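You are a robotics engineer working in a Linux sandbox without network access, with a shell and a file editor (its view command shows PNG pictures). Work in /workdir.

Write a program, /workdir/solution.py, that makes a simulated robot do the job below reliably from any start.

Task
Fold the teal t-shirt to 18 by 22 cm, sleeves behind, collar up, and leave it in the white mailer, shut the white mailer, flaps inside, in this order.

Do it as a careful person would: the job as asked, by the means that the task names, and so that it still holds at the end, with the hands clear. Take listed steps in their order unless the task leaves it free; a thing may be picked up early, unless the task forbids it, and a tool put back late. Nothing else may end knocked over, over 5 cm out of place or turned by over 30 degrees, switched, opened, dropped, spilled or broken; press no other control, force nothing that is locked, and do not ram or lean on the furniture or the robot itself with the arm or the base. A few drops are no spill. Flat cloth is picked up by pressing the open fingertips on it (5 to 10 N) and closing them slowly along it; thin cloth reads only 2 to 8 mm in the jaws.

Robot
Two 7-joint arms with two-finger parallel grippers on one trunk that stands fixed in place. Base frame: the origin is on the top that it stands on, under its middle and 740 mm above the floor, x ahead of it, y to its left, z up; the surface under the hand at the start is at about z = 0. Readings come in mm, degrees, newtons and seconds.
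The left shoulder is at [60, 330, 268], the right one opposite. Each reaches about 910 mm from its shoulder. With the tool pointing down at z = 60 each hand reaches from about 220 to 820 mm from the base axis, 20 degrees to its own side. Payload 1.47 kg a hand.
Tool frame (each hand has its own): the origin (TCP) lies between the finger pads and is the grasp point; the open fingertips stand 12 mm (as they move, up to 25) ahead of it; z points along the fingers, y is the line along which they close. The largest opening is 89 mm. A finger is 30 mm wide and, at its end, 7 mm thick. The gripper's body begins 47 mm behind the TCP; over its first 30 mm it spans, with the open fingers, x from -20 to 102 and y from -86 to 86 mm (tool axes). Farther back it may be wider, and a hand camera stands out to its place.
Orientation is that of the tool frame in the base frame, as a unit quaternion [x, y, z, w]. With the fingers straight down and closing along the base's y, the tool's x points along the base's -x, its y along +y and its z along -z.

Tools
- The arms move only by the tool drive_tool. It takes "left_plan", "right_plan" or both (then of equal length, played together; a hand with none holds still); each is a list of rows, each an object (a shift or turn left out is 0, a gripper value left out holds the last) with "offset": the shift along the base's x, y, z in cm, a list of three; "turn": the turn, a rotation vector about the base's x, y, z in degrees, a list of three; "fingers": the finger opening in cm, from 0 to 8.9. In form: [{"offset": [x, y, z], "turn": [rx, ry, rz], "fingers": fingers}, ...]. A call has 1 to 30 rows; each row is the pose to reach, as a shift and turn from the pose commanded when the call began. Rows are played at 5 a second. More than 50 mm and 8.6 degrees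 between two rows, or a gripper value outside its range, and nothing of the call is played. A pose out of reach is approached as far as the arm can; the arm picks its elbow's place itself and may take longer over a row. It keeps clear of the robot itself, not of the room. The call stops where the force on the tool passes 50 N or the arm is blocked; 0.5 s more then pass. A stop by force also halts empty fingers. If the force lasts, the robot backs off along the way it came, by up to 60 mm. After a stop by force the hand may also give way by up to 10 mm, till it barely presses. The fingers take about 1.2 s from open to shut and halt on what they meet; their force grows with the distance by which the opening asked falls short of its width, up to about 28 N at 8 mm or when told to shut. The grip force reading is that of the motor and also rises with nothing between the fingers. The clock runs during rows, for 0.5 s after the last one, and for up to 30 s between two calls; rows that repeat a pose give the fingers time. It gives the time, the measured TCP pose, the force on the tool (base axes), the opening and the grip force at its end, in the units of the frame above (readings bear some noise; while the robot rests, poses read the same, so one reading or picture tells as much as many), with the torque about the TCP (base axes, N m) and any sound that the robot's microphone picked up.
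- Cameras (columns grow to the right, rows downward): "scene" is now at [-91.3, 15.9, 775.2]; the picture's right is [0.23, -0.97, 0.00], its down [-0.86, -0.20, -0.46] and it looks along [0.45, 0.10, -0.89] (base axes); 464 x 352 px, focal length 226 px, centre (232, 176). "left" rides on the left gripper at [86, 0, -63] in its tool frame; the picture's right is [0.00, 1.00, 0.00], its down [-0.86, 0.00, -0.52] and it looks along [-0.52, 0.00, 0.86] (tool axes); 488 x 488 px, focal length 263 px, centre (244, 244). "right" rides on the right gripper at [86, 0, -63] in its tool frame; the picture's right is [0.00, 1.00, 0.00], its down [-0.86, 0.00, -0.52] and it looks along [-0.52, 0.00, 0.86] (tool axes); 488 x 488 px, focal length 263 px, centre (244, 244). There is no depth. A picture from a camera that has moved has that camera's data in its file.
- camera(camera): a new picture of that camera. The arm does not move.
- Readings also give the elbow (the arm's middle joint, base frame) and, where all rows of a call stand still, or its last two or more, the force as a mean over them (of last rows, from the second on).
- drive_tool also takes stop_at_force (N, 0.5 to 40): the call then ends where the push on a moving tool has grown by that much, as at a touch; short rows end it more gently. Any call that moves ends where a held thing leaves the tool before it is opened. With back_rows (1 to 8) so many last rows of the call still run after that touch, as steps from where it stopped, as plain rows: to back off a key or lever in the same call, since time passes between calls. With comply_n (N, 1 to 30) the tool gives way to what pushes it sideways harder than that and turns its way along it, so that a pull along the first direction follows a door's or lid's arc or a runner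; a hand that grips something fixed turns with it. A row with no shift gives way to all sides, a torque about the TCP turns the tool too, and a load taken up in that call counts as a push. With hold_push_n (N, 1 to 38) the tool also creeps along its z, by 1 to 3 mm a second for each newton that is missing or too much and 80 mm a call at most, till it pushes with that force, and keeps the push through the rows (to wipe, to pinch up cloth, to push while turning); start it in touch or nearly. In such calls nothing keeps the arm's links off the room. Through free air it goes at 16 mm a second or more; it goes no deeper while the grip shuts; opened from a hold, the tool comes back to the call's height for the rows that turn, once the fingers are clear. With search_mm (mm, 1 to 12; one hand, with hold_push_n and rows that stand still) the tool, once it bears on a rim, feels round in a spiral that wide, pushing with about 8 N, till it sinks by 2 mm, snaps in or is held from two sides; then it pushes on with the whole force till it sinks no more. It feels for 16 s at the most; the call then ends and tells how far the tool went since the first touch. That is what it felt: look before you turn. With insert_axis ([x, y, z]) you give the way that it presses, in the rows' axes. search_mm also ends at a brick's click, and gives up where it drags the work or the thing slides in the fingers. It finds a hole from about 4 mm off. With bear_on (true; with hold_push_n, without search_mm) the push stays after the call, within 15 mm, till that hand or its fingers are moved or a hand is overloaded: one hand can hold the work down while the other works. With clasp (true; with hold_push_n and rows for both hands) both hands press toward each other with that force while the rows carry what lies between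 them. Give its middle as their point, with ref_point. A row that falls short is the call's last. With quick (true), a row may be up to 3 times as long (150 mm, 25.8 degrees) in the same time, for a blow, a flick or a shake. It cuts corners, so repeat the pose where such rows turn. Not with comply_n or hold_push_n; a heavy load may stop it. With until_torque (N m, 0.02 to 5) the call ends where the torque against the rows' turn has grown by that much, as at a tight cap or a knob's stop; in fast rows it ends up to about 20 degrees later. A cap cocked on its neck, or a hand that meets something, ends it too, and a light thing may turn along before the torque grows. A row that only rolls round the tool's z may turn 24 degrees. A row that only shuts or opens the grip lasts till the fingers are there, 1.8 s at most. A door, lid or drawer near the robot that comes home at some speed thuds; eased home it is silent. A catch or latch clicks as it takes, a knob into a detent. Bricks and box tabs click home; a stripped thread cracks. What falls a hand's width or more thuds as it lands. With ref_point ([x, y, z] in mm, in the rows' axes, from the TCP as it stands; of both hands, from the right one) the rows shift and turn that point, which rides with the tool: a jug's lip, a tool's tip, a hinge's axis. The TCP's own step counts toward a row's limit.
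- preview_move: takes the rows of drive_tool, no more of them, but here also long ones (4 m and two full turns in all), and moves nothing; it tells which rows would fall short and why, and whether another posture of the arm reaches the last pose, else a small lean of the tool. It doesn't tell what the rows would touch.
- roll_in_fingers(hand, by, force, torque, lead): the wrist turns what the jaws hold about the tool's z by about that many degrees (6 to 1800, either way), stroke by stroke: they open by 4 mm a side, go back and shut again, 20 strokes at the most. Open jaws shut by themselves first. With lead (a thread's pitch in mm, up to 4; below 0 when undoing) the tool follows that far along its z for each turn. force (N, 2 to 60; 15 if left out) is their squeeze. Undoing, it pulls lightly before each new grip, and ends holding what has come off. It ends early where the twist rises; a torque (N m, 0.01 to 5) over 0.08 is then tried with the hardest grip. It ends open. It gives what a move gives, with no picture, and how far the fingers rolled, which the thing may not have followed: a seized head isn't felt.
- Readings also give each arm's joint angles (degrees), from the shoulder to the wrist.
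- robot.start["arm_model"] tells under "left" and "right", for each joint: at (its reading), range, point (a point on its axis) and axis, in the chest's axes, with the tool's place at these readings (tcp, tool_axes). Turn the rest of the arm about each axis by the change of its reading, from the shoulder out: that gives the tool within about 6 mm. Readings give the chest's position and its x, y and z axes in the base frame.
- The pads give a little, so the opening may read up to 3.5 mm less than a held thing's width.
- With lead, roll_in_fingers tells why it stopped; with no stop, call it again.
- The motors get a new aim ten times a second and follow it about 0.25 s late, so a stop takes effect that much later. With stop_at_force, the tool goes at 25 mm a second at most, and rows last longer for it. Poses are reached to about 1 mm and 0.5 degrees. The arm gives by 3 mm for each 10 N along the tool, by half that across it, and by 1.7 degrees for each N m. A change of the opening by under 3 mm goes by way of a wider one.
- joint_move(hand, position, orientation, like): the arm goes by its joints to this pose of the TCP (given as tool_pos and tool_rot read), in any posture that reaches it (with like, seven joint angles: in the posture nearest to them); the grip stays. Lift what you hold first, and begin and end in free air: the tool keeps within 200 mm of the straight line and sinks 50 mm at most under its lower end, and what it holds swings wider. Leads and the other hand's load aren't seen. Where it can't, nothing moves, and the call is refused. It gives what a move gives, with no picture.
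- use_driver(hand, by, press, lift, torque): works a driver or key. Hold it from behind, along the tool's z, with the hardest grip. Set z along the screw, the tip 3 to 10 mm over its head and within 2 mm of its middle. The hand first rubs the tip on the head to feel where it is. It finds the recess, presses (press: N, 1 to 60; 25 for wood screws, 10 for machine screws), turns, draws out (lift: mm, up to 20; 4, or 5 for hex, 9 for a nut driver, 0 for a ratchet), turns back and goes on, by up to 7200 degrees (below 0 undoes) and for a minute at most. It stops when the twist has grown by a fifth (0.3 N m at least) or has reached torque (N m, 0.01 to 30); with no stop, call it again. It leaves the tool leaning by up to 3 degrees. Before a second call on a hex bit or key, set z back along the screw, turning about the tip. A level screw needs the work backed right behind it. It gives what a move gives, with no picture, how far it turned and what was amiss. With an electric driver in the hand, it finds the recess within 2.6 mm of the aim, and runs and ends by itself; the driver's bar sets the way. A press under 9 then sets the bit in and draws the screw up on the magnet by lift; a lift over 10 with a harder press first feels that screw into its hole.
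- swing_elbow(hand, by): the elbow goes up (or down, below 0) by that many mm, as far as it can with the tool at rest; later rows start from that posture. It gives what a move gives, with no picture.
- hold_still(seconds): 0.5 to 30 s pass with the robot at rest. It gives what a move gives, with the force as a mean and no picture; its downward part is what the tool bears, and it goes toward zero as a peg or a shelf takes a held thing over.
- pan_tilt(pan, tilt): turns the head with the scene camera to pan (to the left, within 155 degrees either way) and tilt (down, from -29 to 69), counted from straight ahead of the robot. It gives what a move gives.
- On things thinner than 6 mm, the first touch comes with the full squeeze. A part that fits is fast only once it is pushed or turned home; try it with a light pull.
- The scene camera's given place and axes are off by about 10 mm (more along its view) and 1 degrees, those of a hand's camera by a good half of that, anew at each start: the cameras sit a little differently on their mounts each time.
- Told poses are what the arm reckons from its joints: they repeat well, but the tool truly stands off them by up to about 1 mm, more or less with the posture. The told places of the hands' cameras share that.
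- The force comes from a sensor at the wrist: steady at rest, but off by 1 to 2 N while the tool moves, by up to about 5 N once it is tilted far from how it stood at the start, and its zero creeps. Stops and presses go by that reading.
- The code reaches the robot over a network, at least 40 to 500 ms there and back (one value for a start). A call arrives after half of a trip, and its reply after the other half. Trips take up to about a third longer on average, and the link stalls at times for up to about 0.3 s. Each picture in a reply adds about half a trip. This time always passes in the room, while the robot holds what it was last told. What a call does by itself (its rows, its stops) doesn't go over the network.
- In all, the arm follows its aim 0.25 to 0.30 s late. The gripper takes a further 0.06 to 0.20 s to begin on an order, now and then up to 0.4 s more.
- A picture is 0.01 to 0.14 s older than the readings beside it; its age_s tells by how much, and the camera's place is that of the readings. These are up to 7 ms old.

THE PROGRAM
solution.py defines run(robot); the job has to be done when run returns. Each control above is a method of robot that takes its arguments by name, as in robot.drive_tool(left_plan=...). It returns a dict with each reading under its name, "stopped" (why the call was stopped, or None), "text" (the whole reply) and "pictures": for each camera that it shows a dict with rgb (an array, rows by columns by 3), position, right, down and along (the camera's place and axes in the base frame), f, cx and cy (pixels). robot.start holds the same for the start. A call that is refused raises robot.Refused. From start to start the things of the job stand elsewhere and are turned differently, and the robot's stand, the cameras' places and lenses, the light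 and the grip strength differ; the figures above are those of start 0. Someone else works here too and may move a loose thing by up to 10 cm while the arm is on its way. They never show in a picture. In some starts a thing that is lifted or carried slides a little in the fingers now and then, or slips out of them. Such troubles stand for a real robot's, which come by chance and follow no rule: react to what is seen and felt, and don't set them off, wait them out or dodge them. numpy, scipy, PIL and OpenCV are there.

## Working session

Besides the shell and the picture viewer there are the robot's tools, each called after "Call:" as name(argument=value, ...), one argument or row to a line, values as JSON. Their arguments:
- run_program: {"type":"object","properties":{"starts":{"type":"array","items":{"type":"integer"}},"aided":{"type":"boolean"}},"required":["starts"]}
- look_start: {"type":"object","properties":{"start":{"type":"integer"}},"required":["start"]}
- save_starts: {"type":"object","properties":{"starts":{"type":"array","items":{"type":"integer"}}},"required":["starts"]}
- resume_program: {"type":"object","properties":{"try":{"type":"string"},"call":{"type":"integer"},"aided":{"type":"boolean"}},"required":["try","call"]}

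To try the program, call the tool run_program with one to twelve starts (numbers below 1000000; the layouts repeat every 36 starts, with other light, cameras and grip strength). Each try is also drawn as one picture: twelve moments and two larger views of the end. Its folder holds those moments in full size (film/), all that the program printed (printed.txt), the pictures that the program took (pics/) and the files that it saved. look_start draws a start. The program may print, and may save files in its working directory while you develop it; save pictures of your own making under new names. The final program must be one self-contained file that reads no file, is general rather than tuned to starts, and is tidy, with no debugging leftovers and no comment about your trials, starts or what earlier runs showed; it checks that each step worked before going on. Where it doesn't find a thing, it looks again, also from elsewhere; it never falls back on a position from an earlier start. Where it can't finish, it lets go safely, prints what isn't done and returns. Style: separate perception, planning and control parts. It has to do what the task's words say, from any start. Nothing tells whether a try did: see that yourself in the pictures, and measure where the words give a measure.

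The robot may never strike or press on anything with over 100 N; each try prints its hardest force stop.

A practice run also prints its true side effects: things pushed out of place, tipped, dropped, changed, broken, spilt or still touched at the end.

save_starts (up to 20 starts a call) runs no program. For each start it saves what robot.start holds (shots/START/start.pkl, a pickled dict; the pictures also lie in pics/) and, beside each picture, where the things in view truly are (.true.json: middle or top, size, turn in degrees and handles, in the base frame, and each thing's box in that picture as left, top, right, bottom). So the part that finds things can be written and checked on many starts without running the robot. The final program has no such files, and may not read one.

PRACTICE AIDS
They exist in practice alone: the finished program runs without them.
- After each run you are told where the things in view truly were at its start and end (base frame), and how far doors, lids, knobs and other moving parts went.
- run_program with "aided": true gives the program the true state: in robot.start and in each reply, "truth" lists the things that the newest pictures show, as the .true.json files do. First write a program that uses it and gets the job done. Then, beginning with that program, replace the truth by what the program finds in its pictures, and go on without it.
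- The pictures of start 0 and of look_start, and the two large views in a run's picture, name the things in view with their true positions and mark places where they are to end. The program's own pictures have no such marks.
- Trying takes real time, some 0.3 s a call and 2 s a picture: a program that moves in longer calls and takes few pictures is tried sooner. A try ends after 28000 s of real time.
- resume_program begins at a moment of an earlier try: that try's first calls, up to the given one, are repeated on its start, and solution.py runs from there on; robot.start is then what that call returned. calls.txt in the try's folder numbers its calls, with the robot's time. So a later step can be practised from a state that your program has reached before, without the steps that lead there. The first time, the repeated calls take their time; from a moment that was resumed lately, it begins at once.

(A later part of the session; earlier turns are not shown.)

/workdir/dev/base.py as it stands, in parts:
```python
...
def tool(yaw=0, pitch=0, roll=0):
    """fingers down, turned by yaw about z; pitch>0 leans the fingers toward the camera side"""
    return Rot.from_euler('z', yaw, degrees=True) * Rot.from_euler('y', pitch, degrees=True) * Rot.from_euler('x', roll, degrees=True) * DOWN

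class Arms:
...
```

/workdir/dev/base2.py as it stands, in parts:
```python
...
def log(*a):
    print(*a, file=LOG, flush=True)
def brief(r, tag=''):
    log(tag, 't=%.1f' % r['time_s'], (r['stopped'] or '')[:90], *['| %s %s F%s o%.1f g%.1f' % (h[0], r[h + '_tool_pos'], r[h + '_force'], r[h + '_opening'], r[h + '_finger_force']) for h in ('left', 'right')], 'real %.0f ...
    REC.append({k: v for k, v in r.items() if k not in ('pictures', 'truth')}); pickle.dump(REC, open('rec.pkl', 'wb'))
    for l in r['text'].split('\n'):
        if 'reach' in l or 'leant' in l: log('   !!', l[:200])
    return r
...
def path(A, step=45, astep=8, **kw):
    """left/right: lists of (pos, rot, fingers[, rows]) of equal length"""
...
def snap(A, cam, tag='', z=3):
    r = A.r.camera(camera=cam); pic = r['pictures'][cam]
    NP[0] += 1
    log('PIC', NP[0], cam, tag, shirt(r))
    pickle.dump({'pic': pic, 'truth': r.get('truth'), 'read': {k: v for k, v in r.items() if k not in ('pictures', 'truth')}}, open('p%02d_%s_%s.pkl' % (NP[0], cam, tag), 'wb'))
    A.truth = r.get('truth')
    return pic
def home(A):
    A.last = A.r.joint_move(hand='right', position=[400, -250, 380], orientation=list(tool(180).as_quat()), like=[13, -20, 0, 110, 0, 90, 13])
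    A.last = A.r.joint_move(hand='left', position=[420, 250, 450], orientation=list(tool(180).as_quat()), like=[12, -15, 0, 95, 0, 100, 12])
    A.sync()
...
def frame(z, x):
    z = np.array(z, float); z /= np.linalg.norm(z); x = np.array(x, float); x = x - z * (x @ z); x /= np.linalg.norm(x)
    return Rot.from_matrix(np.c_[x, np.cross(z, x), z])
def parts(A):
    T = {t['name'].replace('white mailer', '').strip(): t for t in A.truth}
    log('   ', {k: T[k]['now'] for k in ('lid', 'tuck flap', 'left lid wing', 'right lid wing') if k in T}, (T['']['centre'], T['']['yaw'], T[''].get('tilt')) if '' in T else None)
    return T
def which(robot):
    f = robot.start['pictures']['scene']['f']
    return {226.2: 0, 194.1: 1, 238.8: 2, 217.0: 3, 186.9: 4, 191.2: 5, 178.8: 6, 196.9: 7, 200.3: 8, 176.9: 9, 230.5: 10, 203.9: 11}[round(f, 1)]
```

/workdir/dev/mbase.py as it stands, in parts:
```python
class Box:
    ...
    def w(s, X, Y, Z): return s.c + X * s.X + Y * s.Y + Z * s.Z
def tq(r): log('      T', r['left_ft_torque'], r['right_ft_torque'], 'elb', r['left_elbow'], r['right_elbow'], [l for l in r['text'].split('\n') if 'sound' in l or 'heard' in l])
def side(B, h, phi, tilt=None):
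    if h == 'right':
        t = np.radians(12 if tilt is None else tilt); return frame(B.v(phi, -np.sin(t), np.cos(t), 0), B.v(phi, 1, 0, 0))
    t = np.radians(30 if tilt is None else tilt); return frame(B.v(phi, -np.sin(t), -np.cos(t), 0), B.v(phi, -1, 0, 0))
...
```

```bash
cd /workdir; cat > dev/ml.py <<'EOF'
import sys,re,ast
for d in sys.argv[1:]:
    print('==',d); line=''
    for l in open(d+'/log.txt'):
        if l.startswith('PIC') or l.startswith('      T'): continue
        m=re.match(r'(.*?) ?t=([\d.]+) (.*?)\| l (\[.*?\]) F(\[.*?\]) o([\d.-]+) g[\d.-]+ \| r (\[.*?\]) F(\[.*?\]) o([\d.-]+)',l)
        if m:
            if line: print(line)
            f=lambda s:','.join('%.0f'%v for v in ast.literal_eval(s))
            line='%s %.0f %s L%s F%s o%.0f R%s F%s o%.0f'%(m[1],float(m[2]),m[3][:60],f(m[4]),f(m[5]),float(m[6]),f(m[7]),f(m[8]),float(m[9]))
        elif l.startswith('    {'):
            a=ast.literal_eval(l[l.index('{'):l.index('}')+1]); b=ast.literal_eval(l[l.index('}')+1:].strip())
            line+=' | '+' '.join('%s%.0f'%({'lid':'lid','tuck flap':'tk','left lid wing':'nw','right lid wing':'fw'}[k],v) for k,v in a.items())+(' box%.0f,%.0f,%.0f/%s'%(b[0][0],b[0][1],b[1],b[2]) if b else '')
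        else: line+=' '+l.strip()[:120]
    print(line)
EOF
python3 dev/ml.py runs/010_start{6,8,10,11}
```

```text
== runs/010_start6
near 12   L380,561,450 F0,1,1 o0 R206,136,222 F0,0,0 o40
grip 15   L380,561,450 F-0,-0,0 o0 R206,243,199 F0,0,0 o3
lid 17   L380,561,450 F-0,-0,0 o0 R259,243,190 F0,1,0 o3 | lid20 tk0 nw0 fw-0 box321,384,90/0
at 21   L257,567,218 F-3,-1,1 o0 R259,243,190 F1,1,0 o3
sweep15 22   L268,569,215 F-4,-2,3 o0 R259,243,190 F2,1,0 o3 | lid21 tk0 nw1 fw7 box324,382,88/0
sweep30 24   L276,568,212 F-6,0,5 o0 R259,243,190 F2,0,0 o3 | lid21 tk0 nw2 fw12 box325,380,87/0
sweep50 25   L286,563,207 F-5,3,5 o0 R260,241,189 F2,-3,0 o4 | lid22 tk0 nw2 fw25 box327,378,87/0
sweep80 27   L296,550,203 F-3,10,3 o0 R261,239,188 F1,-10,1 o4 | lid21 tk0 nw3 fw49 box330,375,86/0
sweep105 29   L297,536,202 F-2,12,0 o0 R260,238,189 F0,-12,3 o4 | lid20 tk0 nw3 fw97 box330,375,87/0
sweep130 30   L294,522,203 F-1,4,-0 o0 R257,241,190 F-0,-6,2 o3 | lid20 tk0 nw1 fw131 box322,382,89/0
back 32   L330,599,189 F-3,-1,0 o0 R258,243,189 F-0,0,1 o3 | lid20 tk0 nw0 fw67 box321,384,90/0
 36   L341,530,394 F0,-0,-0 o0 R258,243,190 F0,0,1 o3
at 38   L302,381,329 F-1,-0,0 o0 R259,243,189 F1,1,0 o3
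sweep15 39   L314,380,325 F-5,-2,2 o0 R261,243,189 F4,2,0 o3 | lid22 tk8 nw0 fw67 box323,383,89/0
sweep30 41   L322,379,321 F-7,-3,4 o0 R263,243,188 F6,4,0 o4 | lid23 tk14 nw1 fw67 box324,381,88/0
sweep50 42   L333,379,311 F-4,-5,7 o0 R262,243,188 F5,3,0 o4 | lid24 tk29 nw0 fw67 box322,380,87/0
sweep80 44   L337,379,289 F-2,-5,9 o0 R260,243,188 F3,3,0 o4 | lid23 tk68 nw1 fw67 box322,381,88/0
sweep105 46   L333,379,275 F-0,-3,10 o0 R259,243,187 F2,2,0 o4 | lid22 tk97 nw1 fw67 box322,382,88/0
sweep130 48   L325,381,264 F3,0,8 o0 R257,243,189 F-2,-0,0 o3 | lid21 tk119 nw0 fw67 box318,384,90/0
sweep155 49   L313,382,257 F5,2,7 o0 R256,243,189 F-4,-2,0 o3 | lid21 tk134 nw-1 fw67 box313,386,92/0
back 51   L396,381,281 F-0,-0,-0 o0 R258,243,190 F-0,-0,0 o3 | lid20 tk70 nw-0 fw67 box320,385,90/0
== runs/010_start8
near 12   L380,560,450 F-0,-0,0 o0 R205,135,222 F-0,0,0 o40
grip 15   L380,560,450 F-0,-0,0 o0 R206,243,200 F0,-0,0 o3
lid 17   L380,560,450 F-0,-0,0 o0 R258,243,190 F-1,-1,3 o3 | lid20 tk0 nw0 box319,384,90/0
at 21   L250,567,222 F-0,-0,0 o0 R258,243,190 F0,0,3 o3
sweep15 22   L261,570,218 F-2,-1,2 o0 R259,243,190 F1,1,0 o3 | lid21 tk0 nw1 fw5 box321,382,89/0
sweep30 24   L270,570,214 F-4,0,4 o0 R259,242,190 F2,0,0 o3 | lid22 tk0 nw2 fw10 box323,380,87/0
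sweep50 26   L283,566,209 F-5,3,6 o0 R260,241,190 F2,-3,1 o4 | lid22 tk0 nw3 fw15 box327,376,85/0
sweep80 28   L295,549,204 F-5,8,5 o0 R262,239,190 F2,-8,2 o4 | lid22 tk0 nw6 fw21 box337,369,82/0
sweep105 29   L297,534,203 F-6,4,3 o0 R262,240,192 F3,-5,2 o5 | lid21 tk0 nw10 fw9 box343,367,80/1
sweep130 31   L296,530,204 F-3,15,4 o0 R262,237,190 F1,-13,2 o5 | lid21 tk0 nw9 fw8 box344,365,80/0
back 33   L327,602,191 F-1,-0,0 o0 R256,243,190 F-1,-0,1 o3 | lid21 tk0 nw0 fw7 box319,387,89/1
 37   L341,530,394 F0,-0,0 o0 R257,243,190 F-1,0,1 o3
at 41   L295,379,332 F-0,-0,0 o0 R257,243,190 F-1,-0,1 o3
sweep15 42   L308,379,330 F-4,-1,0 o0 R261,242,190 F2,1,0 o3 | lid21 tk4 nw1 fw7 box325,382,88/0
sweep30 44   L318,379,326 F-6,-3,3 o0 R262,242,189 F5,3,1 o4 | lid23 tk9 nw2 fw7 box327,380,86/0
sweep50 46   L331,379,316 F-5,-3,8 o0 R263,242,187 F5,3,0 o6 | lid27 tk13 nw2 box322,377,85/1
sweep80 48   L338,379,292 F-4,-0,13 o0 R262,240,184 F4,2,-2 o10 | lid34 tk12 nw3 box313,371,82/2
sweep105 49   L333,380,277 F-6,0,14 o0 R262,240,183 F5,1,-3 o11 | lid36 tk4 nw3 box310,369,81/2
sweep130 51   L326,380,267 F-6,1,12 o0 R262,239,183 F4,-0,-2 o12 | lid37 tk2 nw3 box310,368,81/3
sweep155 53   L316,381,257 F-5,2,11 o0 R262,239,184 F4,-2,-1 o12 | lid36 tk2 nw3 box310,368,81/3
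back 55   L393,380,284 F-11,2,5 o0 R271,239,191 F10,-2,1 o16 | lid39 tk8 nw15 box337,349,67/6
== runs/010_start10
near 12   L380,560,450 F0,-0,0 o0 R205,136,223 F0,-1,-0 o40
grip 15   L380,561,450 F0,-0,0 o0 R205,243,200 F0,-1,0 o3
lid 17   L380,560,450 F0,0,0 o0 R258,243,190 F0,-1,2 o3 | lid20 tk0 nw0 box320,385,90/0
at 22   L296,562,202 F-1,2,0 o70 R258,244,190 F1,0,3 o3
sweep15 24   L307,563,198 F-3,1,3 o71 R259,243,190 F2,-0,2 o3 | lid21 tk0 nw1 box322,384,89/0
sweep30 26   L314,562,195 F-4,2,5 o71 R259,243,190 F2,-0,0 o3 | lid21 tk0 nw1 fw8 box322,382,88/0
sweep50 28   L323,557,191 F-4,6,5 o72 R260,241,190 F2,-4,1 o4 | lid22 tk0 nw3 fw10 box328,378,86/0
sweep80 30   L331,541,187 F-5,5,3 o72 R261,241,191 F3,-4,1 o4 | lid21 tk0 nw6 fw4 box336,374,83/0
sweep105 32   L332,527,187 F-4,3,2 o72 R261,241,191 F3,-3,1 o4 | lid20 tk0 nw7 fw1 box339,373,82/0
sweep130 35   L328,517,188 F-3,9,-0 o70 R260,240,191 F2,-8,2 o4 | lid20 tk0 nw7 fw1 box339,372,82/0
back 38   L367,592,173 F-1,1,0 o70 R256,244,191 F-1,-0,2 o3 | lid21 tk0 nw-0 box320,389,89/1
 41   L340,531,394 F0,-0,1 o70 R258,243,190 F-0,-0,3 o3
at 44   L340,381,309 F0,0,0 o70 R258,243,190 F-0,-0,3 o3
sweep15 45   L352,380,304 F-3,-1,2 o71 R260,243,190 F3,2,1 o3 | lid22 tk4 nw1 box325,384,88/1
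sweep30 48   L359,380,300 F-4,-2,6 o72 R262,242,189 F5,3,0 o4 | lid22 tk8 nw2 box327,381,86/0
sweep50 50   L368,380,290 F-4,-2,10 o72 R263,242,186 F6,2,0 o5 | lid25 tk12 nw2 box324,379,85/0
sweep80 52   L371,381,271 F-4,-0,13 o73 R262,240,183 F6,2,-2 o7 | lid30 tk10 nw2 fw-0 box318,376,83/0
sweep105 55   L365,381,256 F-4,0,13 o73 R262,239,182 F6,1,-2 o8 | lid32 tk3 nw2 fw-0 box315,374,83/1
sweep130 58   L355,382,244 F-3,2,12 o72 R261,239,182 F4,-1,-2 o8 | lid32 tk2 nw3 fw-0 box315,374,83/1
sweep155 60   L345,383,244 F5,4,20 o70 R256,238,180 F-2,-4,-4 o8 | lid31 tk3 nw2 fw-0 box308,376,84/0
back 62   L427,381,261 F-12,1,4 o72 R272,240,193 F13,-0,1 o15 | lid35 tk4 nw17 box348,349,65/5
== runs/010_start11
near 12   L380,560,450 F0,-0,0 o0 R206,135,223 F0,0,1 o40
grip 15   L380,560,450 F0,0,0 o0 R206,243,200 F1,0,1 o3
lid 16   L380,560,450 F0,0,-0 o0 R259,243,190 F1,1,2 o3 | lid21 tk0 nw0 fw0 box320,384,90/0
at 20   L247,563,222 F0,0,0 o0 R258,242,190 F0,1,1 o3
sweep15 22   L259,566,218 F-1,1,2 o0 R259,243,190 F1,0,1 o3 | lid21 tk0 nw0 fw6 box322,383,89/0
sweep30 23   L270,566,214 F-2,1,4 o0 R259,242,190 F2,-0,1 o3 | lid22 tk0 nw2 fw11 box323,381,88/0
sweep50 25   L282,562,209 F-3,5,4 o0 R260,241,190 F2,-3,1 o4 | lid22 tk0 nw3 fw14 box328,377,86/0
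sweep80 26   L296,546,203 F-4,6,3 o0 R262,241,191 F3,-5,2 o4 | lid22 tk0 nw7 fw9 box338,371,82/1
sweep105 28   L301,534,202 F-1,12,4 o0 R262,238,190 F2,-10,2 o5 | lid21 tk0 nw8 fw16 box342,368,80/0
sweep130 29   L302,526,201 F1,19,1 o0 R262,235,189 F-1,-18,4 o5 | lid20 tk0 nw9 fw28 box344,365,80/0
back 32   L326,599,190 F1,1,0 o0 R257,242,190 F-0,0,2 o3 | lid21 tk0 nw1 fw10 box321,386,88/1
 35   L341,529,395 F0,0,-0 o0 R258,242,190 F0,0,1 o3
at 37   L290,379,330 F0,-0,-0 o0 R258,242,190 F-0,0,1 o3
sweep15 38   L305,379,327 F-3,-0,1 o0 R260,242,190 F3,1,1 o3 | lid21 tk5 nw1 fw10 box325,382,87/0
sweep30 40   L316,379,323 F-4,-2,5 o0 R261,242,188 F5,3,1 o4 | lid22 tk11 nw2 fw10 box325,381,87/0
sweep50 41   L330,379,313 F-3,-2,8 o0 R261,241,187 F4,2,1 o4 | lid23 tk28 nw2 fw10 box324,380,86/0
sweep80 42   L339,380,288 F-0,0,8 o0 R259,242,188 F1,0,1 o4 | lid22 tk71 nw2 fw10 box323,381,87/0
sweep105 44   L338,380,271 F2,2,8 o0 R258,242,189 F-0,-1,1 o4 | lid22 tk101 nw2 fw10 box323,381,87/0
sweep130 46   L332,380,258 F3,2,8 o0 R257,242,189 F-2,-1,0 o3 | lid22 tk118 nw1 fw10 box317,384,89/0
sweep155 47   L319,380,250 F4,2,5 o0 R255,243,190 F-4,-2,1 o3 | lid21 tk136 nw0 fw10 box313,386,91/0
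back 49   L396,379,281 F0,0,0 o0 R259,242,190 F0,0,1 o3 | lid20 tk70 nw-0 fw10 box320,385,90/0
```

```bash
cd /workdir; cat >> dev/mbase.py <<'EOF'
def turned(c, axis, ang, p, R):
    q = Rot.from_rotvec(np.asarray(axis) * np.radians(ang)); return c + q.apply(p - c), q * R
def tip_at(crease, out, n, R, th, r, W=14, back=0):
    t = np.radians(th); e = np.cos(t) * out + np.sin(t) * n; m = -np.sin(t) * out + np.cos(t) * n
    return crease + r * e - (W / 2 * abs(np.cos(t)) + 1.5 + back) * m - R.apply([0, 0, 24])
EOF
cat > dev/e8.py <<'EOF'
def run(robot):
    k = which(robot)
    A = Arms(robot); home(A); B = Box((320, 380), 90)
    robot.pan_tilt(pan=38, tilt=55)
    def look(*cams):
        for c in cams or ('right',): snap(A, c, 'm'); parts(A)
    def go(tag, **kw): tq(brief(path(A, **kw), tag))
    PH = 14
    far2 = {6: 0, 8: 0, 10: 140, 11: 160}[k]; near = {6: 112, 8: 135, 10: 135, 11: 160}[k]
    def rgrip(phi): return B.p(phi, 140, -137, 0), side(B, 'right', phi)
    p, R = rgrip(0)
    u, n = B.ax(PH)
    Rl = side(B, 'left', PH, 25); cl = B.p(PH, 150, 132, 0); pl = cl + 18 * B.Y - Rl.apply([0, 0, 24])
    go('near', left=[([380, 560, 450], tool(-110), 40), (pl - Rl.apply([0, 0, 80]), Rl)], right=[([380, -50, 300], tool(-120), 40), (p - R.apply([0, 0, 110]), R)])
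    go('grip', step=30, right=[(p, R), (None, None, 0)])
    go('lid', right=[rgrip(t) for t in (5, 10, PH)]); look()
    # far wing
    go('lgrip', step=30, left=[(pl, Rl), (None, None, 0)])
    ax = np.cross(B.Y, n)
    for a, b in ((0, 40), (40, 120)):
        go('turn%d' % b, left=[turned(cl, ax, t, pl, Rl) for t in np.arange(a + 8, b + 1, 8)]); look()
    q, Rq = turned(cl, ax, 64, pl, Rl)
    go('ease', left=[turned(cl, ax, t, pl, Rl) for t in np.arange(112, 63, -8)] + [(None, None, 24), (q - Rq.apply([0, 0, 60]), None, None, 2)]); look()
    if far2:
        Rl2 = side(B, 'left', PH, 15); c2 = B.p(PH, 160, 132, 0)
        go('stage2', step=25, left=[(tip_at(c2, B.Y, n, Rl2, 60, 34) + 40 * B.Y, Rl2, 0)] + [(tip_at(c2, B.Y, n, Rl2, t, 34), Rl2) for t in np.linspace(60, far2, 9)]); look()
        go('back', step=25, left=[(tip_at(c2, B.Y, n, Rl2, t, 34), Rl2) for t in np.linspace(far2, 60, 5)] + [(tip_at(c2, B.Y, n, Rl2, 60, 34) + 40 * B.Y,)]); look()
    # tuck flap
    Rt = frame(-u, B.Y); ct = B.p(PH, 224, -65, 0); pt = ct + (14 + 24) * u
    go('to tuck', left=[(B.p(PH, 330, 200, 30), Rt, 36), (pt + 70 * u, Rt), (pt, Rt, None, 3), (None, None, 0)])
    ax = np.cross(u, n)
    for a, b in ((0, 40), (40, 96)):
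        go('turn%d' % b, left=[turned(ct, ax, t, pt, Rt) for t in np.arange(a + 8, b + 1, 8)]); look()
    q, Rq = turned(ct, ax, 48, pt, Rt)
    go('ease', left=[turned(ct, ax, t, pt, Rt) for t in np.arange(88, 47, -8)] + [(None, None, 24), (q - Rq.apply([0, 0, 60]), None, None, 2)]); look()
    o = 50
    def at(a, b, o=o): return ct + a * u + (b - o / 2 - 3.5) * n - Rt.apply([0, 0, 23])
    go('stage2', step=15, left=[(at(55, 33), Rt, o), (at(25, 33), Rt), (at(0, 38), Rt), (at(-20, 36), Rt), (at(-36, 28), Rt), (at(-44, 24), Rt)]); look()
    def lpinch(phi): return B.p(phi, 224 - 21, -65, 3.5), frame(-B.ax(phi)[0], B.Y)
    go('pinch', left=[lpinch(PH) + (0,), (None, None, 0)]); look()
    # near wing
    Rr = side(B, 'right', PH); cr = B.p(PH, 150, -132, 0)
    P = lambda t, r=34, back=0: (tip_at(cr, -B.Y, n, Rr, t, r, back=back), Rr)
    go('roff', step=25, right=[(None, None, 20), P(0, 70, -7), P(0, 70, 14) + (0,), P(0, 34, 12)])
    go('sweep', step=12, right=[P(0, 34, 0), P(20, 37), P(40, 41), P(60, 40), P(80, 36)]); look('left')
    go('sweep', step=12, right=[P(t) for t in np.linspace(90, near, 5)]); look()
    go('back', step=25, right=[P(t) for t in np.linspace(near, 50, 5)] + [(P(50)[0] - 40 * B.Y,)]); look()
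    for a, b in ((PH, 38), (38, 46), (46, 54), (54, 62)):
        go('lower%d' % b, left=[lpinch(t) for t in np.arange(a + 4, b + 1, 4)]); look()
    Rp = frame(B.Y * 0.9 - B.Z * 0.42, B.Z)
    def press(phi, gap=0): return B.p(phi, 140, -112, -10 - gap) - Rp.apply([0, 0, 24]), Rp
    go('press', step=25, right=[(press(62, 40)[0] - 60 * B.Y, Rp), press(62, 40), press(62)])
    p, R = lpinch(62)
    go('release', step=25, left=[(p + 38 * B.ax(62)[1], R, 86, 5), (p + 38 * B.ax(62)[1] + 80 * B.ax(62)[0], R), (B.w(170, 60, 260), tool(-150))]); look('left')
    for a, b in ((62, 74), (74, 80), (80, 91)):
        go('shut%d' % b, right=[press(t) for t in np.linspace(a, b, 5)]); look('left')
    go('off', step=25, right=[press(90, 60)]); look('left')
    robot.hold_still(seconds=10); look('left', 'scene')
EOF
cat dev/base.py dev/base2.py dev/mbase.py dev/e8.py > solution.py
```

```text
(no output)
```

Call:
run_program(
  starts=[6,8,11],
  aided=true,
)

```text
start 6: the program ran to its end; ended at 93 s after 54 calls; force stops 5, the hardest at 75 N; side effects: return box lid is still touched; return box flap is still touched; picture: runs/011_start6/film.png
truly, at the start (base frame, mm): white mailer inside top [316.0, 380.0, 3.0], turned 90.0 degrees; teal t-shirt middle [178.0, -54.0, 26.0], its own corners (two of the hem, then the upper outer ends) [[160.0, -46.0, 1.0], [194.0, -105.0, 1.0], [216.0, -141.0, 5.0], [112.0, 19.0, 1.0]], the middle of its top edge [178.0, -169.0, 1.0], 24% lying open; white mailer middle [320.0, 380.0, 2.0], turned 90.0 degrees; white mailer tuck flap middle [206.0, 380.0, 310.0], turned to 0.0 degrees (shut 90.0, open 0.0); white mailer lid middle [206.0, 380.0, 172.0], turned to -0.0 degrees (shut 90.0, open 0.0);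 white mailer right wall top middle [320.0, 520.0, 60.0], turned to 89.6 degrees (shut 90.0, open 0.0); white mailer front wall middle [434.0, 380.0, 30.0], turned to 90.0 degrees (shut 90.0, open 0.0); white mailer right inner wall middle [320.0, 516.0, 31.0], turned to 89.7 degrees (shut 90.0, open 0.0); white mailer right outer wall middle [320.0, 523.0, 31.0], turned to 89.5 degrees (shut 90.0, open 0.0); white mailer left lid wing middle [206.0, 226.0, 180.0], turned to -0.0 degrees (shut 90.0, open 0.0); white mailer left wall top middle [320.0, 240.0, 60.0], turned to 89.6 degrees (shut 90.0, open 0.0); white mailer back wall middle [206.0, 380.0, 31.0], turned to 90.0 degrees (shut 90.0, open 0.0); white mailer left inner wall middle [320.0, 244.0, 31.0], turned to 89.7 degrees (shut 90.0, open 0.0); white mailer left outer wall middle [320.0, 236.0, 31.0], turned to 89.5 degrees (shut 90.0, open 0.0); pencil tin middle [345.0, 710.0, 8.0], turned 86.0 degrees; cable box middle [265.0, 710.0, 9.0], turned 90.0 degrees
truly, at the end (base frame, mm): teal t-shirt middle [178.0, -54.0, 26.0], its own corners (two of the hem, then the upper outer ends) [[160.0, -46.0, 1.0], [194.0, -105.0, 1.0], [216.0, -141.0, 5.0], [112.0, 19.0, 1.0]], the middle of its top edge [178.0, -169.0, 1.0], 24% lying open; white mailer left lid wing middle [383.0, 249.0, 145.0], turned to 51.9 degrees (shut 90.0, open 0.0); white mailer tuck flap middle [428.0, 401.0, 216.0], turned to 111.2 degrees (shut 90.0, open 0.0); white mailer lid middle [347.0, 391.0, 149.0], turned to 36.1 degrees (shut 90.0, open 0.0); white mailer left wall top middle [408.0, 257.0, 59.0], turned to 95.1 degrees (shut 90.0, open 0.0); white mailer left inner wall middle [408.0, 261.0, 30.0], turned to 84.2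 degrees (shut 90.0, open 0.0); white mailer left outer wall middle [408.0, 254.0, 31.0], turned to 89.5 degrees (shut 90.0, open 0.0); white mailer back wall middle [279.0, 383.0, 31.0], turned to 91.1 degrees (shut 90.0, open 0.0)
truly, parts that move: white mailer tuck flap turns from 90 (shut) to 0 (open) degrees: 0 at the start, 0 to 172 on the way, 111.2 at the end; white mailer lid turns from 90 (shut) to 0 (open) degrees: -0 at the start, -0 to 38.2 on the way, 36.1 at the end; white mailer right wall top turns from 90 (shut) to 0 (open) degrees: 89.6 at the start, 89.6 to 95.1 on the way, 95.1 at the end; white mailer front wall turns from 90 (shut) to 0 (open) degrees: 90 at the start, 89.7 to 90 on the way, 89.7 at the end; white mailer right inner wall turns from 90 (shut) to 0 (open) degrees: 89.7 at the start, 84.2 to 89.7 on the way, 84.2 at the end; white mailer right outer wall turns from 90 (shut) to 0 (open) degrees: 89.5 at the start, 89.5 to 89.5 on the way, 89.5 at the end; white mailer left lid wing turns from 90 (shut) to 0 (open) degrees: -0 at the start, -0.2 to 98 on the way, 51.9 at the end; white mailer left wall top turns from 90 (shut) to 0 (open) degrees: 89.6 at the start, 89.6 to 96.7 on the way, 95.1 at the end

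start 8: the program ran to its end; ended at 95 s after 54 calls; force stops 6, the hardest at 70 N; side effects: return box lid is still touched; return box flap is still touched; picture: runs/011_start8/film.png
truly, at the start (base frame, mm): white mailer inside top [316.0, 380.0, 3.0], turned 90.0 degrees; teal t-shirt middle [178.0, -54.0, 26.0], its own corners (two of the hem, then the upper outer ends) [[160.0, -46.0, 1.0], [194.0, -105.0, 1.0], [216.0, -141.0, 5.0], [112.0, 19.0, 1.0]], the middle of its top edge [178.0, -169.0, 1.0], 24% lying open; white mailer middle [320.0, 380.0, 2.0], turned 90.0 degrees; white mailer tuck flap middle [206.0, 380.0, 310.0], turned to 0.0 degrees (shut 90.0, open 0.0); white mailer right wall top middle [320.0, 520.0, 60.0], turned to 89.6 degrees (shut 90.0, open 0.0); white mailer lid middle [206.0, 380.0, 172.0], turned to -0.0 degrees (shut 90.0, open 0.0); white mailer front wall middle [434.0, 380.0, 30.0], turned to 90.0 degrees (shut 90.0, open 0.0); white mailer right inner wall middle [320.0, 516.0, 31.0], turned to 89.7 degrees (shut 90.0, open 0.0); white mailer right outer wall middle [320.0, 524.0, 31.0], turned to 89.5 degrees (shut 90.0, open 0.0); white mailer left wall top middle [320.0, 240.0, 60.0], turned to 89.6 degrees (shut 90.0, open 0.0); white mailer left front ear middle [381.0, 240.0, 29.0], turned to 89.8 degrees (shut 90.0, open 0.0); white mailer left lid wing middle [206.0, 226.0, 180.0], turned to -0.0 degrees (shut 90.0, open 0.0); white mailer left outer wall middle [320.0, 236.0, 31.0], turned to 89.5 degrees (shut 90.0, open 0.0); white mailer left inner wall middle [320.0, 244.0, 31.0], turned to 89.7 degrees (shut 90.0, open 0.0); white mailer back wall middle [206.0, 380.0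, 31.0], turned to 90.0 degrees (shut 90.0, open 0.0); pencil tin middle [345.0, 710.0, 8.0], turned 86.0 degrees
truly, at the end (base frame, mm): teal t-shirt middle [178.0, -54.0, 26.0], its own corners (two of the hem, then the upper outer ends) [[160.0, -46.0, 1.0], [194.0, -105.0, 1.0], [216.0, -141.0, 5.0], [112.0, 19.0, 1.0]], the middle of its top edge [178.0, -169.0, 1.0], 24% lying open; white mailer left lid wing middle [377.0, 246.0, 144.0], turned to 53.9 degrees (shut 90.0, open 0.0); white mailer tuck flap middle [427.0, 396.0, 217.0], turned to 107.5 degrees (shut 90.0, open 0.0); white mailer lid middle [345.0, 389.0, 149.0], turned to 36.2 degrees (shut 90.0, open 0.0); white mailer left outer wall middle [402.0, 250.0, 31.0], turned to 89.4 degrees (shut 90.0, open 0.0); white mailer back wall middle [276.0, 382.0, 31.0], turned to 91.1 degrees (shut 90.0, open 0.0); pencil tin middle [345.0, 710.0, 8.0], turned 86.0 degrees
truly, parts that move: white mailer tuck flap turns from 90 (shut) to 0 (open) degrees: 0 at the start, 0 to 172 on the way, 107.5 at the end; white mailer right wall top turns from 90 (shut) to 0 (open) degrees: 89.6 at the start, 89.6 to 95.3 on the way, 95.3 at the end; white mailer lid turns from 90 (shut) to 0 (open) degrees: -0 at the start, -0 to 37.3 on the way, 36.2 at the end; white mailer front wall turns from 90 (shut) to 0 (open) degrees: 90 at the start, 89.7 to 90 on the way, 89.7 at the end; white mailer right inner wall turns from 90 (shut) to 0 (open) degrees: 89.7 at the start, 84 to 89.7 on the way, 84 at the end; white mailer right outer wall turns from 90 (shut) to 0 (open) degrees: 89.5 at the start, 89.5 to 89.5 on the way, 89.5 at the end; white mailer left wall top turns from 90 (shut) to 0 (open) degrees: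 89.6 at the start, 89.6 to 95.9 on the way, 95.2 at the end; white mailer left front ear turns from 90 (shut) to 0 (open) degrees: 89.8 at the start, 89.8 to 89.8 on the way, 89.8 at the end

start 11: the program ran to its end; ended at 96 s after 58 calls; force stops 5, the hardest at 64 N; side effects: return box lid is still touched; return box flap is still touched; picture: runs/011_start11/film.png
truly, at the start (base frame, mm): white mailer inside top [316.0, 380.0, 3.0], turned 90.0 degrees; teal t-shirt middle [178.0, -54.0, 26.0], its own corners (two of the hem, then the upper outer ends) [[160.0, -46.0, 1.0], [194.0, -105.0, 1.0], [216.0, -141.0, 5.0], [112.0, 19.0, 1.0]], the middle of its top edge [178.0, -169.0, 1.0], 24% lying open; white mailer middle [320.0, 380.0, 2.0], turned 90.0 degrees; white mailer tuck flap middle [206.0, 380.0, 310.0], turned to 0.0 degrees (shut 90.0, open 0.0); white mailer lid middle [206.0, 380.0, 172.0], turned to -0.0 degrees (shut 90.0, open 0.0); white mailer right lid wing middle [206.0, 534.0, 180.0], turned to -0.0 degrees (shut 90.0, open 0.0); white mailer right wall top middle [320.0, 520.0, 60.0], turned to 89.6 degrees (shut 90.0, open 0.0); white mailer left lid wing middle [206.0, 226.0, 180.0], turned to -0.0 degrees (shut 90.0, open 0.0); white mailer right inner wall middle [320.0, 516.0, 31.0], turned to 89.7 degrees (shut 90.0, open 0.0); white mailer right outer wall middle [320.0, 523.0, 31.0], turned to 89.5 degrees (shut 90.0, open 0.0); white mailer front wall middle [434.0, 380.0, 30.0], turned to 90.0 degrees (shut 90.0, open 0.0); white mailer left wall top middle [320.0, 240.0, 60.0], turned to 89.6 degrees (shut 90.0, open 0.0); white mailer back wall middle [206.0, 380.0, 31.0], turned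 to 90.0 degrees (shut 90.0, open 0.0); white mailer left outer wall middle [320.0, 236.0, 31.0], turned to 89.5 degrees (shut 90.0, open 0.0); white mailer left inner wall middle [320.0, 244.0, 31.0], turned to 89.7 degrees (shut 90.0, open 0.0); white mailer left back ear middle [259.0, 240.0, 29.0], turned to 89.8 degrees (shut 90.0, open 0.0)
truly, at the end (base frame, mm): teal t-shirt middle [178.0, -54.0, 26.0], its own corners (two of the hem, then the upper outer ends) [[160.0, -46.0, 1.0], [194.0, -105.0, 1.0], [216.0, -141.0, 5.0], [112.0, 19.0, 1.0]], the middle of its top edge [178.0, -169.0, 1.0], 24% lying open; white mailer middle [391.0, 390.0, 2.0], turned 95.0 degrees; white mailer left lid wing middle [378.0, 244.0, 143.0], turned to 54.6 degrees (shut 90.0, open 0.0); white mailer tuck flap middle [431.0, 394.0, 215.0], turned to 107.5 degrees (shut 90.0, open 0.0); white mailer lid middle [347.0, 387.0, 148.0], turned to 37.1 degrees (shut 90.0, open 0.0); white mailer left wall top middle [402.0, 250.0, 59.0], turned to 95.6 degrees (shut 90.0, open 0.0); white mailer left inner wall middle [402.0, 254.0, 30.0], turned to 83.7 degrees (shut 90.0, open 0.0); white mailer left outer wall middle [402.0, 247.0, 31.0], turned to 89.4 degrees (shut 90.0, open 0.0); white mailer back wall middle [278.0, 381.0, 31.0], turned to 91.1 degrees (shut 90.0, open 0.0); pencil tin middle [345.0, 710.0, 8.0], turned 86.0 degrees
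truly, parts that move: white mailer tuck flap turns from 90 (shut) to 0 (open) degrees: 0 at the start, 0 to 172 on the way, 107.5 at the end; white mailer lid turns from 90 (shut) to 0 (open) degrees: -0 at the start, -0 to 38.9 on the way, 37.1 at the end; white mailer right lid wing turns from 90 (shut) to 0 (open) degrees: -0 at the start, -0.1 to 148.4 on the way, 77.5 at the end; white mailer right wall top turns from 90 (shut) to 0 (open) degrees: 89.6 at the start, 89.6 to 89.6 on the way, 89.6 at the end; white mailer left lid wing turns from 90 (shut) to 0 (open) degrees: -0 at the start, -0.8 to 118.9 on the way, 54.6 at the end; white mailer right inner wall turns from 90 (shut) to 0 (open) degrees: 89.7 at the start, 89.7 to 89.7 on the way, 89.7 at the end; white mailer right outer wall turns from 90 (shut) to 0 (open) degrees: 89.5 at the start, 89.5 to 89.5 on the way, 89.5 at the end; white mailer front wall turns from 90 (shut) to 0 (open) degrees: 90 at the start, 89.7 to 90 on the way, 89.7 at the end
```

```bash
cd /workdir; python3 dev/ml.py runs/011_start{6,11}; python3 dev/ml.py runs/011_start8 | tail -16
```

```text
== runs/011_start6
near 14   L252,625,248 F-2,-1,1 o40 R206,136,223 F0,0,0 o40
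grip 17   L252,625,248 F-2,-1,0 o40 R207,243,199 F2,1,0 o3
lid 18   L252,625,248 F-2,-1,0 o40 R240,243,196 F-0,0,1 o3 | lid13 tk1 nw0 fw0 box321,384,90/0
lgrip 21   L244,552,215 F-1,-1,0 o3 R240,243,196 F0,1,0 o3
turn40 23   L270,544,209 F-2,-1,1 o3 R241,242,196 F-0,0,0 o3 | lid12 tk1 nw0 fw39 box322,383,90/0
turn120 27   L278,495,207 F0,5,1 o3 R241,240,195 F-1,-7,1 o3 | lid13 tk1 nw0 fw120 box322,381,90/0
ease 31   L332,554,219 F-2,-2,-0 o24 R240,243,195 F0,0,1 o3 | lid12 tk1 nw1 fw61 box322,384,90/0
to tuck 38   L269,315,314 F0,0,-0 o3 R240,243,196 F-0,-0,1 o3
turn40 40   L291,316,300 F-1,-2,0 o3 R240,243,195 F-0,0,0 o3 | lid13 tk38 nw-0 fw61 box319,384,90/0
turn96 44   L296,316,265 F-2,-3,2 o3 R240,242,195 F-0,-0,0 o3 | lid13 tk95 nw-0 fw61 box319,384,90/0
ease 48   L347,316,324 F-1,-2,-0 o24 R240,243,196 F0,1,1 o3 | lid12 tk48 nw0 fw61 box321,384,90/0
stage2 52   L252,315,260 F3,-0,4 o50 R239,243,195 F-2,0,0 o3 | lid12 tk152 nw0 fw61 box319,385,90/0
pinch 54   L258,316,256 F0,-2,0 o10 R240,243,196 F-0,2,1 o3 | lid12 tk172 nw-0 fw61 box321,385,90/0
roff 57   L258,316,256 F-0,-0,1 o10 R224,191,215 F-0,0,0 o0
sweep 60   L259,317,256 F2,3,0 o10 R277,214,201 F-2,-3,1 o0 | lid12 tk172 nw72 fw61 box323,387,91/0
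sweep 62   L258,317,256 F0,5,0 o10 R278,231,201 F0,-4,0 o0 | lid12 tk172 nw98 fw61 box323,388,91/0
back 64   L258,316,256 F-0,0,1 o10 R264,158,205 F0,0,0 o0 | lid12 tk172 nw50 fw61 box322,385,90/0
lower38 67   L334,316,219 F-2,0,5 o10 R264,159,205 F-0,0,0 o0 | lid36 tk172 nw48 box322,385,90/0
lower46 68   L354,316,212 F-17,0,45 o13 R265,157,205 F0,0,0 o0 | lid38 tk172 nw47 box335,385,90/0
lower54 70 stopped in row 2 (left hand): the force on the tool passed i L360,316,215 F-6,-1,15 o14 R265,157,205 F0,0,0 o0 | lid37 tk172 nw48 box342,385,90/1
lower62 71 stopped in row 3 (left hand): the force on the tool passed i L368,315,213 F-4,-1,11 o18 R265,157,205 F-0,0,0 o0 | lid37 tk172 nw48 box353,384,90/0
press 74   L373,319,211 F10,7,1 o17 R311,253,171 F-22,-16,38 o0
release 75 stopped in row 4 (left hand): the force on the tool passed i L389,316,190 F-3,0,8 o62 R320,250,152 F-1,-1,2 o0 | lid37 tk108 nw50 box377,391,95/0
shut74 77   L392,318,191 F6,5,8 o60 R325,253,149 F-20,-18,38 o0 | lid37 tk108 nw50 box380,394,95/0
shut80 79 stopped in row 3 (right hand): the force on the tool passed  L393,318,192 F-1,-2,7 o60 R325,252,148 F-2,-2,3 o0 | lid37 tk109 nw51 box383,393,95/0
shut91 80 stopped in row 4 (right hand): the force on the tool passed  L399,322,193 F-0,-1,8 o60 R329,256,145 F-2,-3,3 o0 | lid36 tk110 nw52 box389,397,95/0
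off 82   L401,322,194 F6,-3,8 o60 R335,256,146 F-10,6,7 o0 | lid36 tk111 nw52 box392,397,97/0 | lid36 tk111 nw52 box392,396,97/0 | lid36 tk111 nw52 box392,396,97/0
== runs/011_start11
near 13   L252,624,249 F0,1,0 o40 R206,136,223 F0,-0,1 o40
grip 16   L252,624,249 F1,0,0 o40 R207,243,200 F2,0,1 o3
lid 18   L252,624,249 F1,0,0 o40 R240,243,196 F0,1,2 o3 | lid13 tk1 nw0 fw-0 box320,384,90/0
lgrip 20   L244,552,215 F1,0,1 o3 R240,243,196 F1,1,2 o3
turn40 22   L270,543,210 F0,3,2 o3 R240,242,196 F-0,-1,3 o3 | lid13 tk1 nw0 fw39 box321,383,89/0
turn120 26   L278,495,208 F1,10,2 o3 R240,239,196 F-1,-7,5 o3 | lid13 tk1 nw1 fw120 box321,380,89/0
ease 30   L333,554,220 F1,1,0 o24 R240,243,196 F1,0,4 o3 | lid12 tk1 nw1 fw61 box321,384,90/0
stage2 35   L266,507,217 F3,5,-1 o0 R238,241,196 F-2,-5,5 o3 | lid12 tk1 nw-1 fw148 box314,386,92/0
back 37   L272,596,215 F0,1,0 o0 R239,243,196 F0,0,4 o3 | lid12 tk1 nw-1 fw77 box317,386,91/0
to tuck 43   L269,315,315 F-1,-0,0 o3 R240,243,196 F2,1,3 o3
turn40 45   L290,315,300 F-1,-1,0 o3 R240,243,196 F2,2,2 o3 | lid13 tk38 nw-0 fw77 box317,385,90/0
turn96 49   L296,315,265 F-0,1,0 o3 R240,243,195 F1,0,2 o3 | lid13 tk95 nw-0 fw77 box317,385,90/0
ease 53   L346,316,324 F1,1,0 o24 R240,243,196 F-0,0,2 o3 | lid12 tk48 nw0 fw77 box319,385,90/0
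stage2 57   L252,315,260 F4,0,4 o50 R239,243,196 F-1,-1,3 o3 | lid12 tk150 nw0 fw77 box318,385,90/0
pinch 58   L258,315,256 F-1,1,2 o9 R240,243,196 F2,0,2 o3 | lid13 tk172 nw-0 fw77 box318,385,90/0
roff 61   L258,315,256 F-0,0,1 o9 R223,190,215 F0,0,1 o0
sweep 64   L259,316,257 F3,4,1 o10 R278,214,201 F-1,-4,2 o0 | lid12 tk172 nw71 fw77 box322,387,91/0
sweep 66   L257,319,257 F-5,14,4 o9 R272,244,201 F7,-14,-1 o0 | lid12 tk172 nw119 fw77 box318,390,90/0
back 68   L258,315,256 F-0,1,1 o9 R265,158,205 F0,0,1 o0 | lid12 tk172 nw62 fw77 box320,385,90/0
lower38 70   L334,315,219 F-0,1,5 o9 R264,158,205 F0,0,1 o0 | lid36 tk172 nw60 fw77 box321,385,90/0
lower46 72   L356,315,212 F-9,0,41 o12 R264,158,205 F0,0,1 o0 | lid39 tk172 nw58 fw78 box335,384,90/0
lower54 73 stopped in row 2 (left hand): the force on the tool passed i L360,315,211 F-0,1,5 o14 R265,158,205 F0,0,1 o0 | lid37 tk172 nw58 fw78 box343,384,90/2
lower62 74 stopped in row 3 (left hand): the force on the tool passed i L371,315,201 F-2,0,8 o17 R265,158,205 F0,0,1 o0 | lid38 tk172 nw57 fw78 box365,384,90/0
press 77   L374,317,200 F7,5,5 o17 R316,251,162 F-15,-12,27 o0
release 78 stopped in row 4 (left hand): the force on the tool passed i L390,317,182 F5,2,11 o84 R320,252,156 F-2,-1,1 o0 | lid37 tk105 nw56 fw77 box379,388,92/0
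shut74 80   L392,318,185 F10,4,15 o64 R324,257,151 F-17,-13,32 o0 | lid38 tk106 nw57 fw78 box381,390,92/0
shut80 82 stopped in row 5 (right hand): the force on the tool passed  L394,318,187 F1,1,8 o63 R325,257,151 F-1,-1,2 o0 | lid38 tk106 nw58 fw78 box385,391,92/0
shut91 83 stopped in row 4 (right hand): the force on the tool passed  L398,320,188 F0,0,7 o62 R328,260,149 F-2,-2,3 o0 | lid37 tk106 nw57 fw78 box389,393,92/0
off 84   L400,319,189 F8,-2,7 o62 R334,256,149 F-11,6,10 o0 | lid37 tk108 nw56 fw78 box391,391,95/0 | lid37 tk108 nw55 fw78 box391,390,95/0 | lid37 tk108 nw55 box391,390,95/0
stage2 52   L252,314,260 F3,0,4 o51 R238,243,196 F-2,-1,1 o3 | lid12 tk151 nw0 fw62 box318,384,90/0
pinch 54   L258,314,256 F-0,0,0 o9 R240,243,196 F-1,0,2 o3 | lid13 tk172 nw-0 fw62 box319,384,90/0
roff 57   L258,314,257 F-0,-1,1 o9 R222,191,215 F-0,-0,0 o0
sweep 60   L259,316,257 F1,4,1 o10 R278,214,202 F-1,-4,2 o0 | lid12 tk172 nw70 fw62 box322,387,91/0
sweep 62   L258,316,257 F-2,5,2 o9 R274,241,202 F2,-5,-0 o0 | lid12 tk172 nw118 fw62 box321,387,90/0
back 64   L258,315,257 F-1,1,2 o9 R264,158,205 F-0,-1,0 o0 | lid12 tk172 nw61 fw62 box320,385,90/0
lower38 66   L334,315,220 F-2,-1,6 o9 R264,158,205 F-1,-0,0 o0 | lid36 tk172 nw59 box321,384,90/0
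lower46 69 stopped in row 2 (left hand): the force on the tool passed i L356,314,218 F-1,-0,8 o12 R264,158,205 F-0,-0,0 o0 | lid37 tk172 nw57 box335,384,90/1
lower54 70 stopped in row 2 (left hand): the force on the tool passed i L363,314,212 F-1,1,6 o16 R264,158,205 F-1,-0,0 o0 | lid37 tk172 nw56 box348,384,90/1
lower62 72 stopped in row 3 (left hand): the force on the tool passed i L368,314,208 F-2,-1,8 o18 R264,158,205 F-0,-0,0 o0 | lid37 tk172 nw55 box357,383,91/0
press 74   L373,318,207 F9,6,2 o17 R313,252,168 F-19,-13,33 o0
release 76 stopped in row 4 (left hand): the force on the tool passed i L387,315,190 F4,2,12 o67 R320,251,156 F-2,-1,1 o0 | lid36 tk106 nw56 box378,389,93/0
shut74 78   L389,317,192 F12,5,9 o61 R323,254,152 F-20,-17,32 o0 | lid37 tk104 nw55 box378,390,93/0
shut80 80 stopped in row 4 (right hand): the force on the tool passed  L390,318,193 F-0,0,8 o61 R323,255,152 F-2,-2,2 o0 | lid37 tk105 nw56 box381,391,94/0
shut91 81 stopped in row 3 (right hand): the force on the tool passed  L394,321,194 F0,0,7 o61 R326,259,149 F-3,-1,1 o0 | lid37 tk106 nw55 box386,394,94/0
off 83   L398,320,195 F10,-1,7 o61 R333,258,150 F-15,5,12 o0 | lid36 tk107 nw55 box389,393,95/0 | lid36 tk107 nw54 box389,393,95/0 | lid36 tk108 nw54 box389,393,95/0
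```

```bash
cd /workdir; python3 - <<'EOF'
s=open('dev/e8.py').read()
s=s.replace("far2 = {6: 0, 8: 0, 10: 140, 11: 160}[k]; near = {6: 112, 8: 135, 10: 135, 11: 160}[k]","far2 = {6: 0, 8: 0, 10: 0, 11: 160}[k]; near = {6: 100, 8: 112, 10: 112, 11: 100}[k]")
s=s.replace("""    # tuck flap
""","""    else:
        Rl2 = side(B, 'left', PH, 15); c2 = B.p(PH, 150, 132, 0)
        def at2(a, b, o=50): return c2 + a * B.Y + (b - o / 2 - 3.5) * n - Rl2.apply([0, 0, 23])
        go('stage2', step=15, left=[(at2(55, 30), Rl2, 50), (at2(20, 30), Rl2), (at2(0, 33), Rl2), (at2(-20, 31), Rl2), (at2(-34, 25), Rl2), (at2(-42, 22), Rl2)]); look()
        pp = c2 - 42 * B.Y + 3.5 * n - Rl2.apply([0, 0, 24])
        go('pinch', left=[(pp, Rl2, 0), (None, None, 0)]); look()
        go('free', step=25, left=[(pp + 30 * n, Rl2, 76, 5), (pp + 30 * n + 85 * B.Y,)]); look()
    # tuck flap
""")
a=s.index("    go('back', step=25, right=[P(t)"); b=s.index("    Rp = frame(")
s=s[:a]+"""    def P2(phi, t, r=34): return tip_at(B.p(phi, 150, -132, 0), -B.Y, B.ax(phi)[1], side(B, 'right', PH), t, r), side(B, 'right', PH)
    for a, b in ((PH, 34), (34, 42), (42, 50)):
        ts = np.arange(a + 4, b + 1, 4)
        r = path(A, left=[lpinch(t) for t in ts], right=[P2(t, 102) for t in ts]); tq(brief(r, 'lower%d' % b)); look()
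        if r['stopped']: return
    go('back', step=25, right=[(P2(50, 102)[0] - 50 * B.Y,)]); look()
    r = path(A, left=[lpinch(t) for t in (54, 58, 62)]); tq(brief(r, 'lower62')); look()
    if r['stopped']: return
"""+s[b:]
s=s.replace("go('turn%d' % b, left=[turned(cl, ax, t, pl, Rl) for t in np.arange(a + 8, b + 1, 8)]); look()","go('turn%d' % b, left=[turned(cl, ax, t, pl, Rl) for t in np.arange(a + 8, b + 1, 8)])")
s=s.replace("go('turn%d' % b, left=[turned(ct, ax, t, pt, Rt) for t in np.arange(a + 8, b + 1, 8)]); look()","go('turn%d' % b, left=[turned(ct, ax, t, pt, Rt) for t in np.arange(a + 8, b + 1, 8)])")
open('dev/e9.py','w').write(s)
EOF
cat dev/base.py dev/base2.py dev/mbase.py dev/e9.py > solution.py
```

```text
(no output)
```

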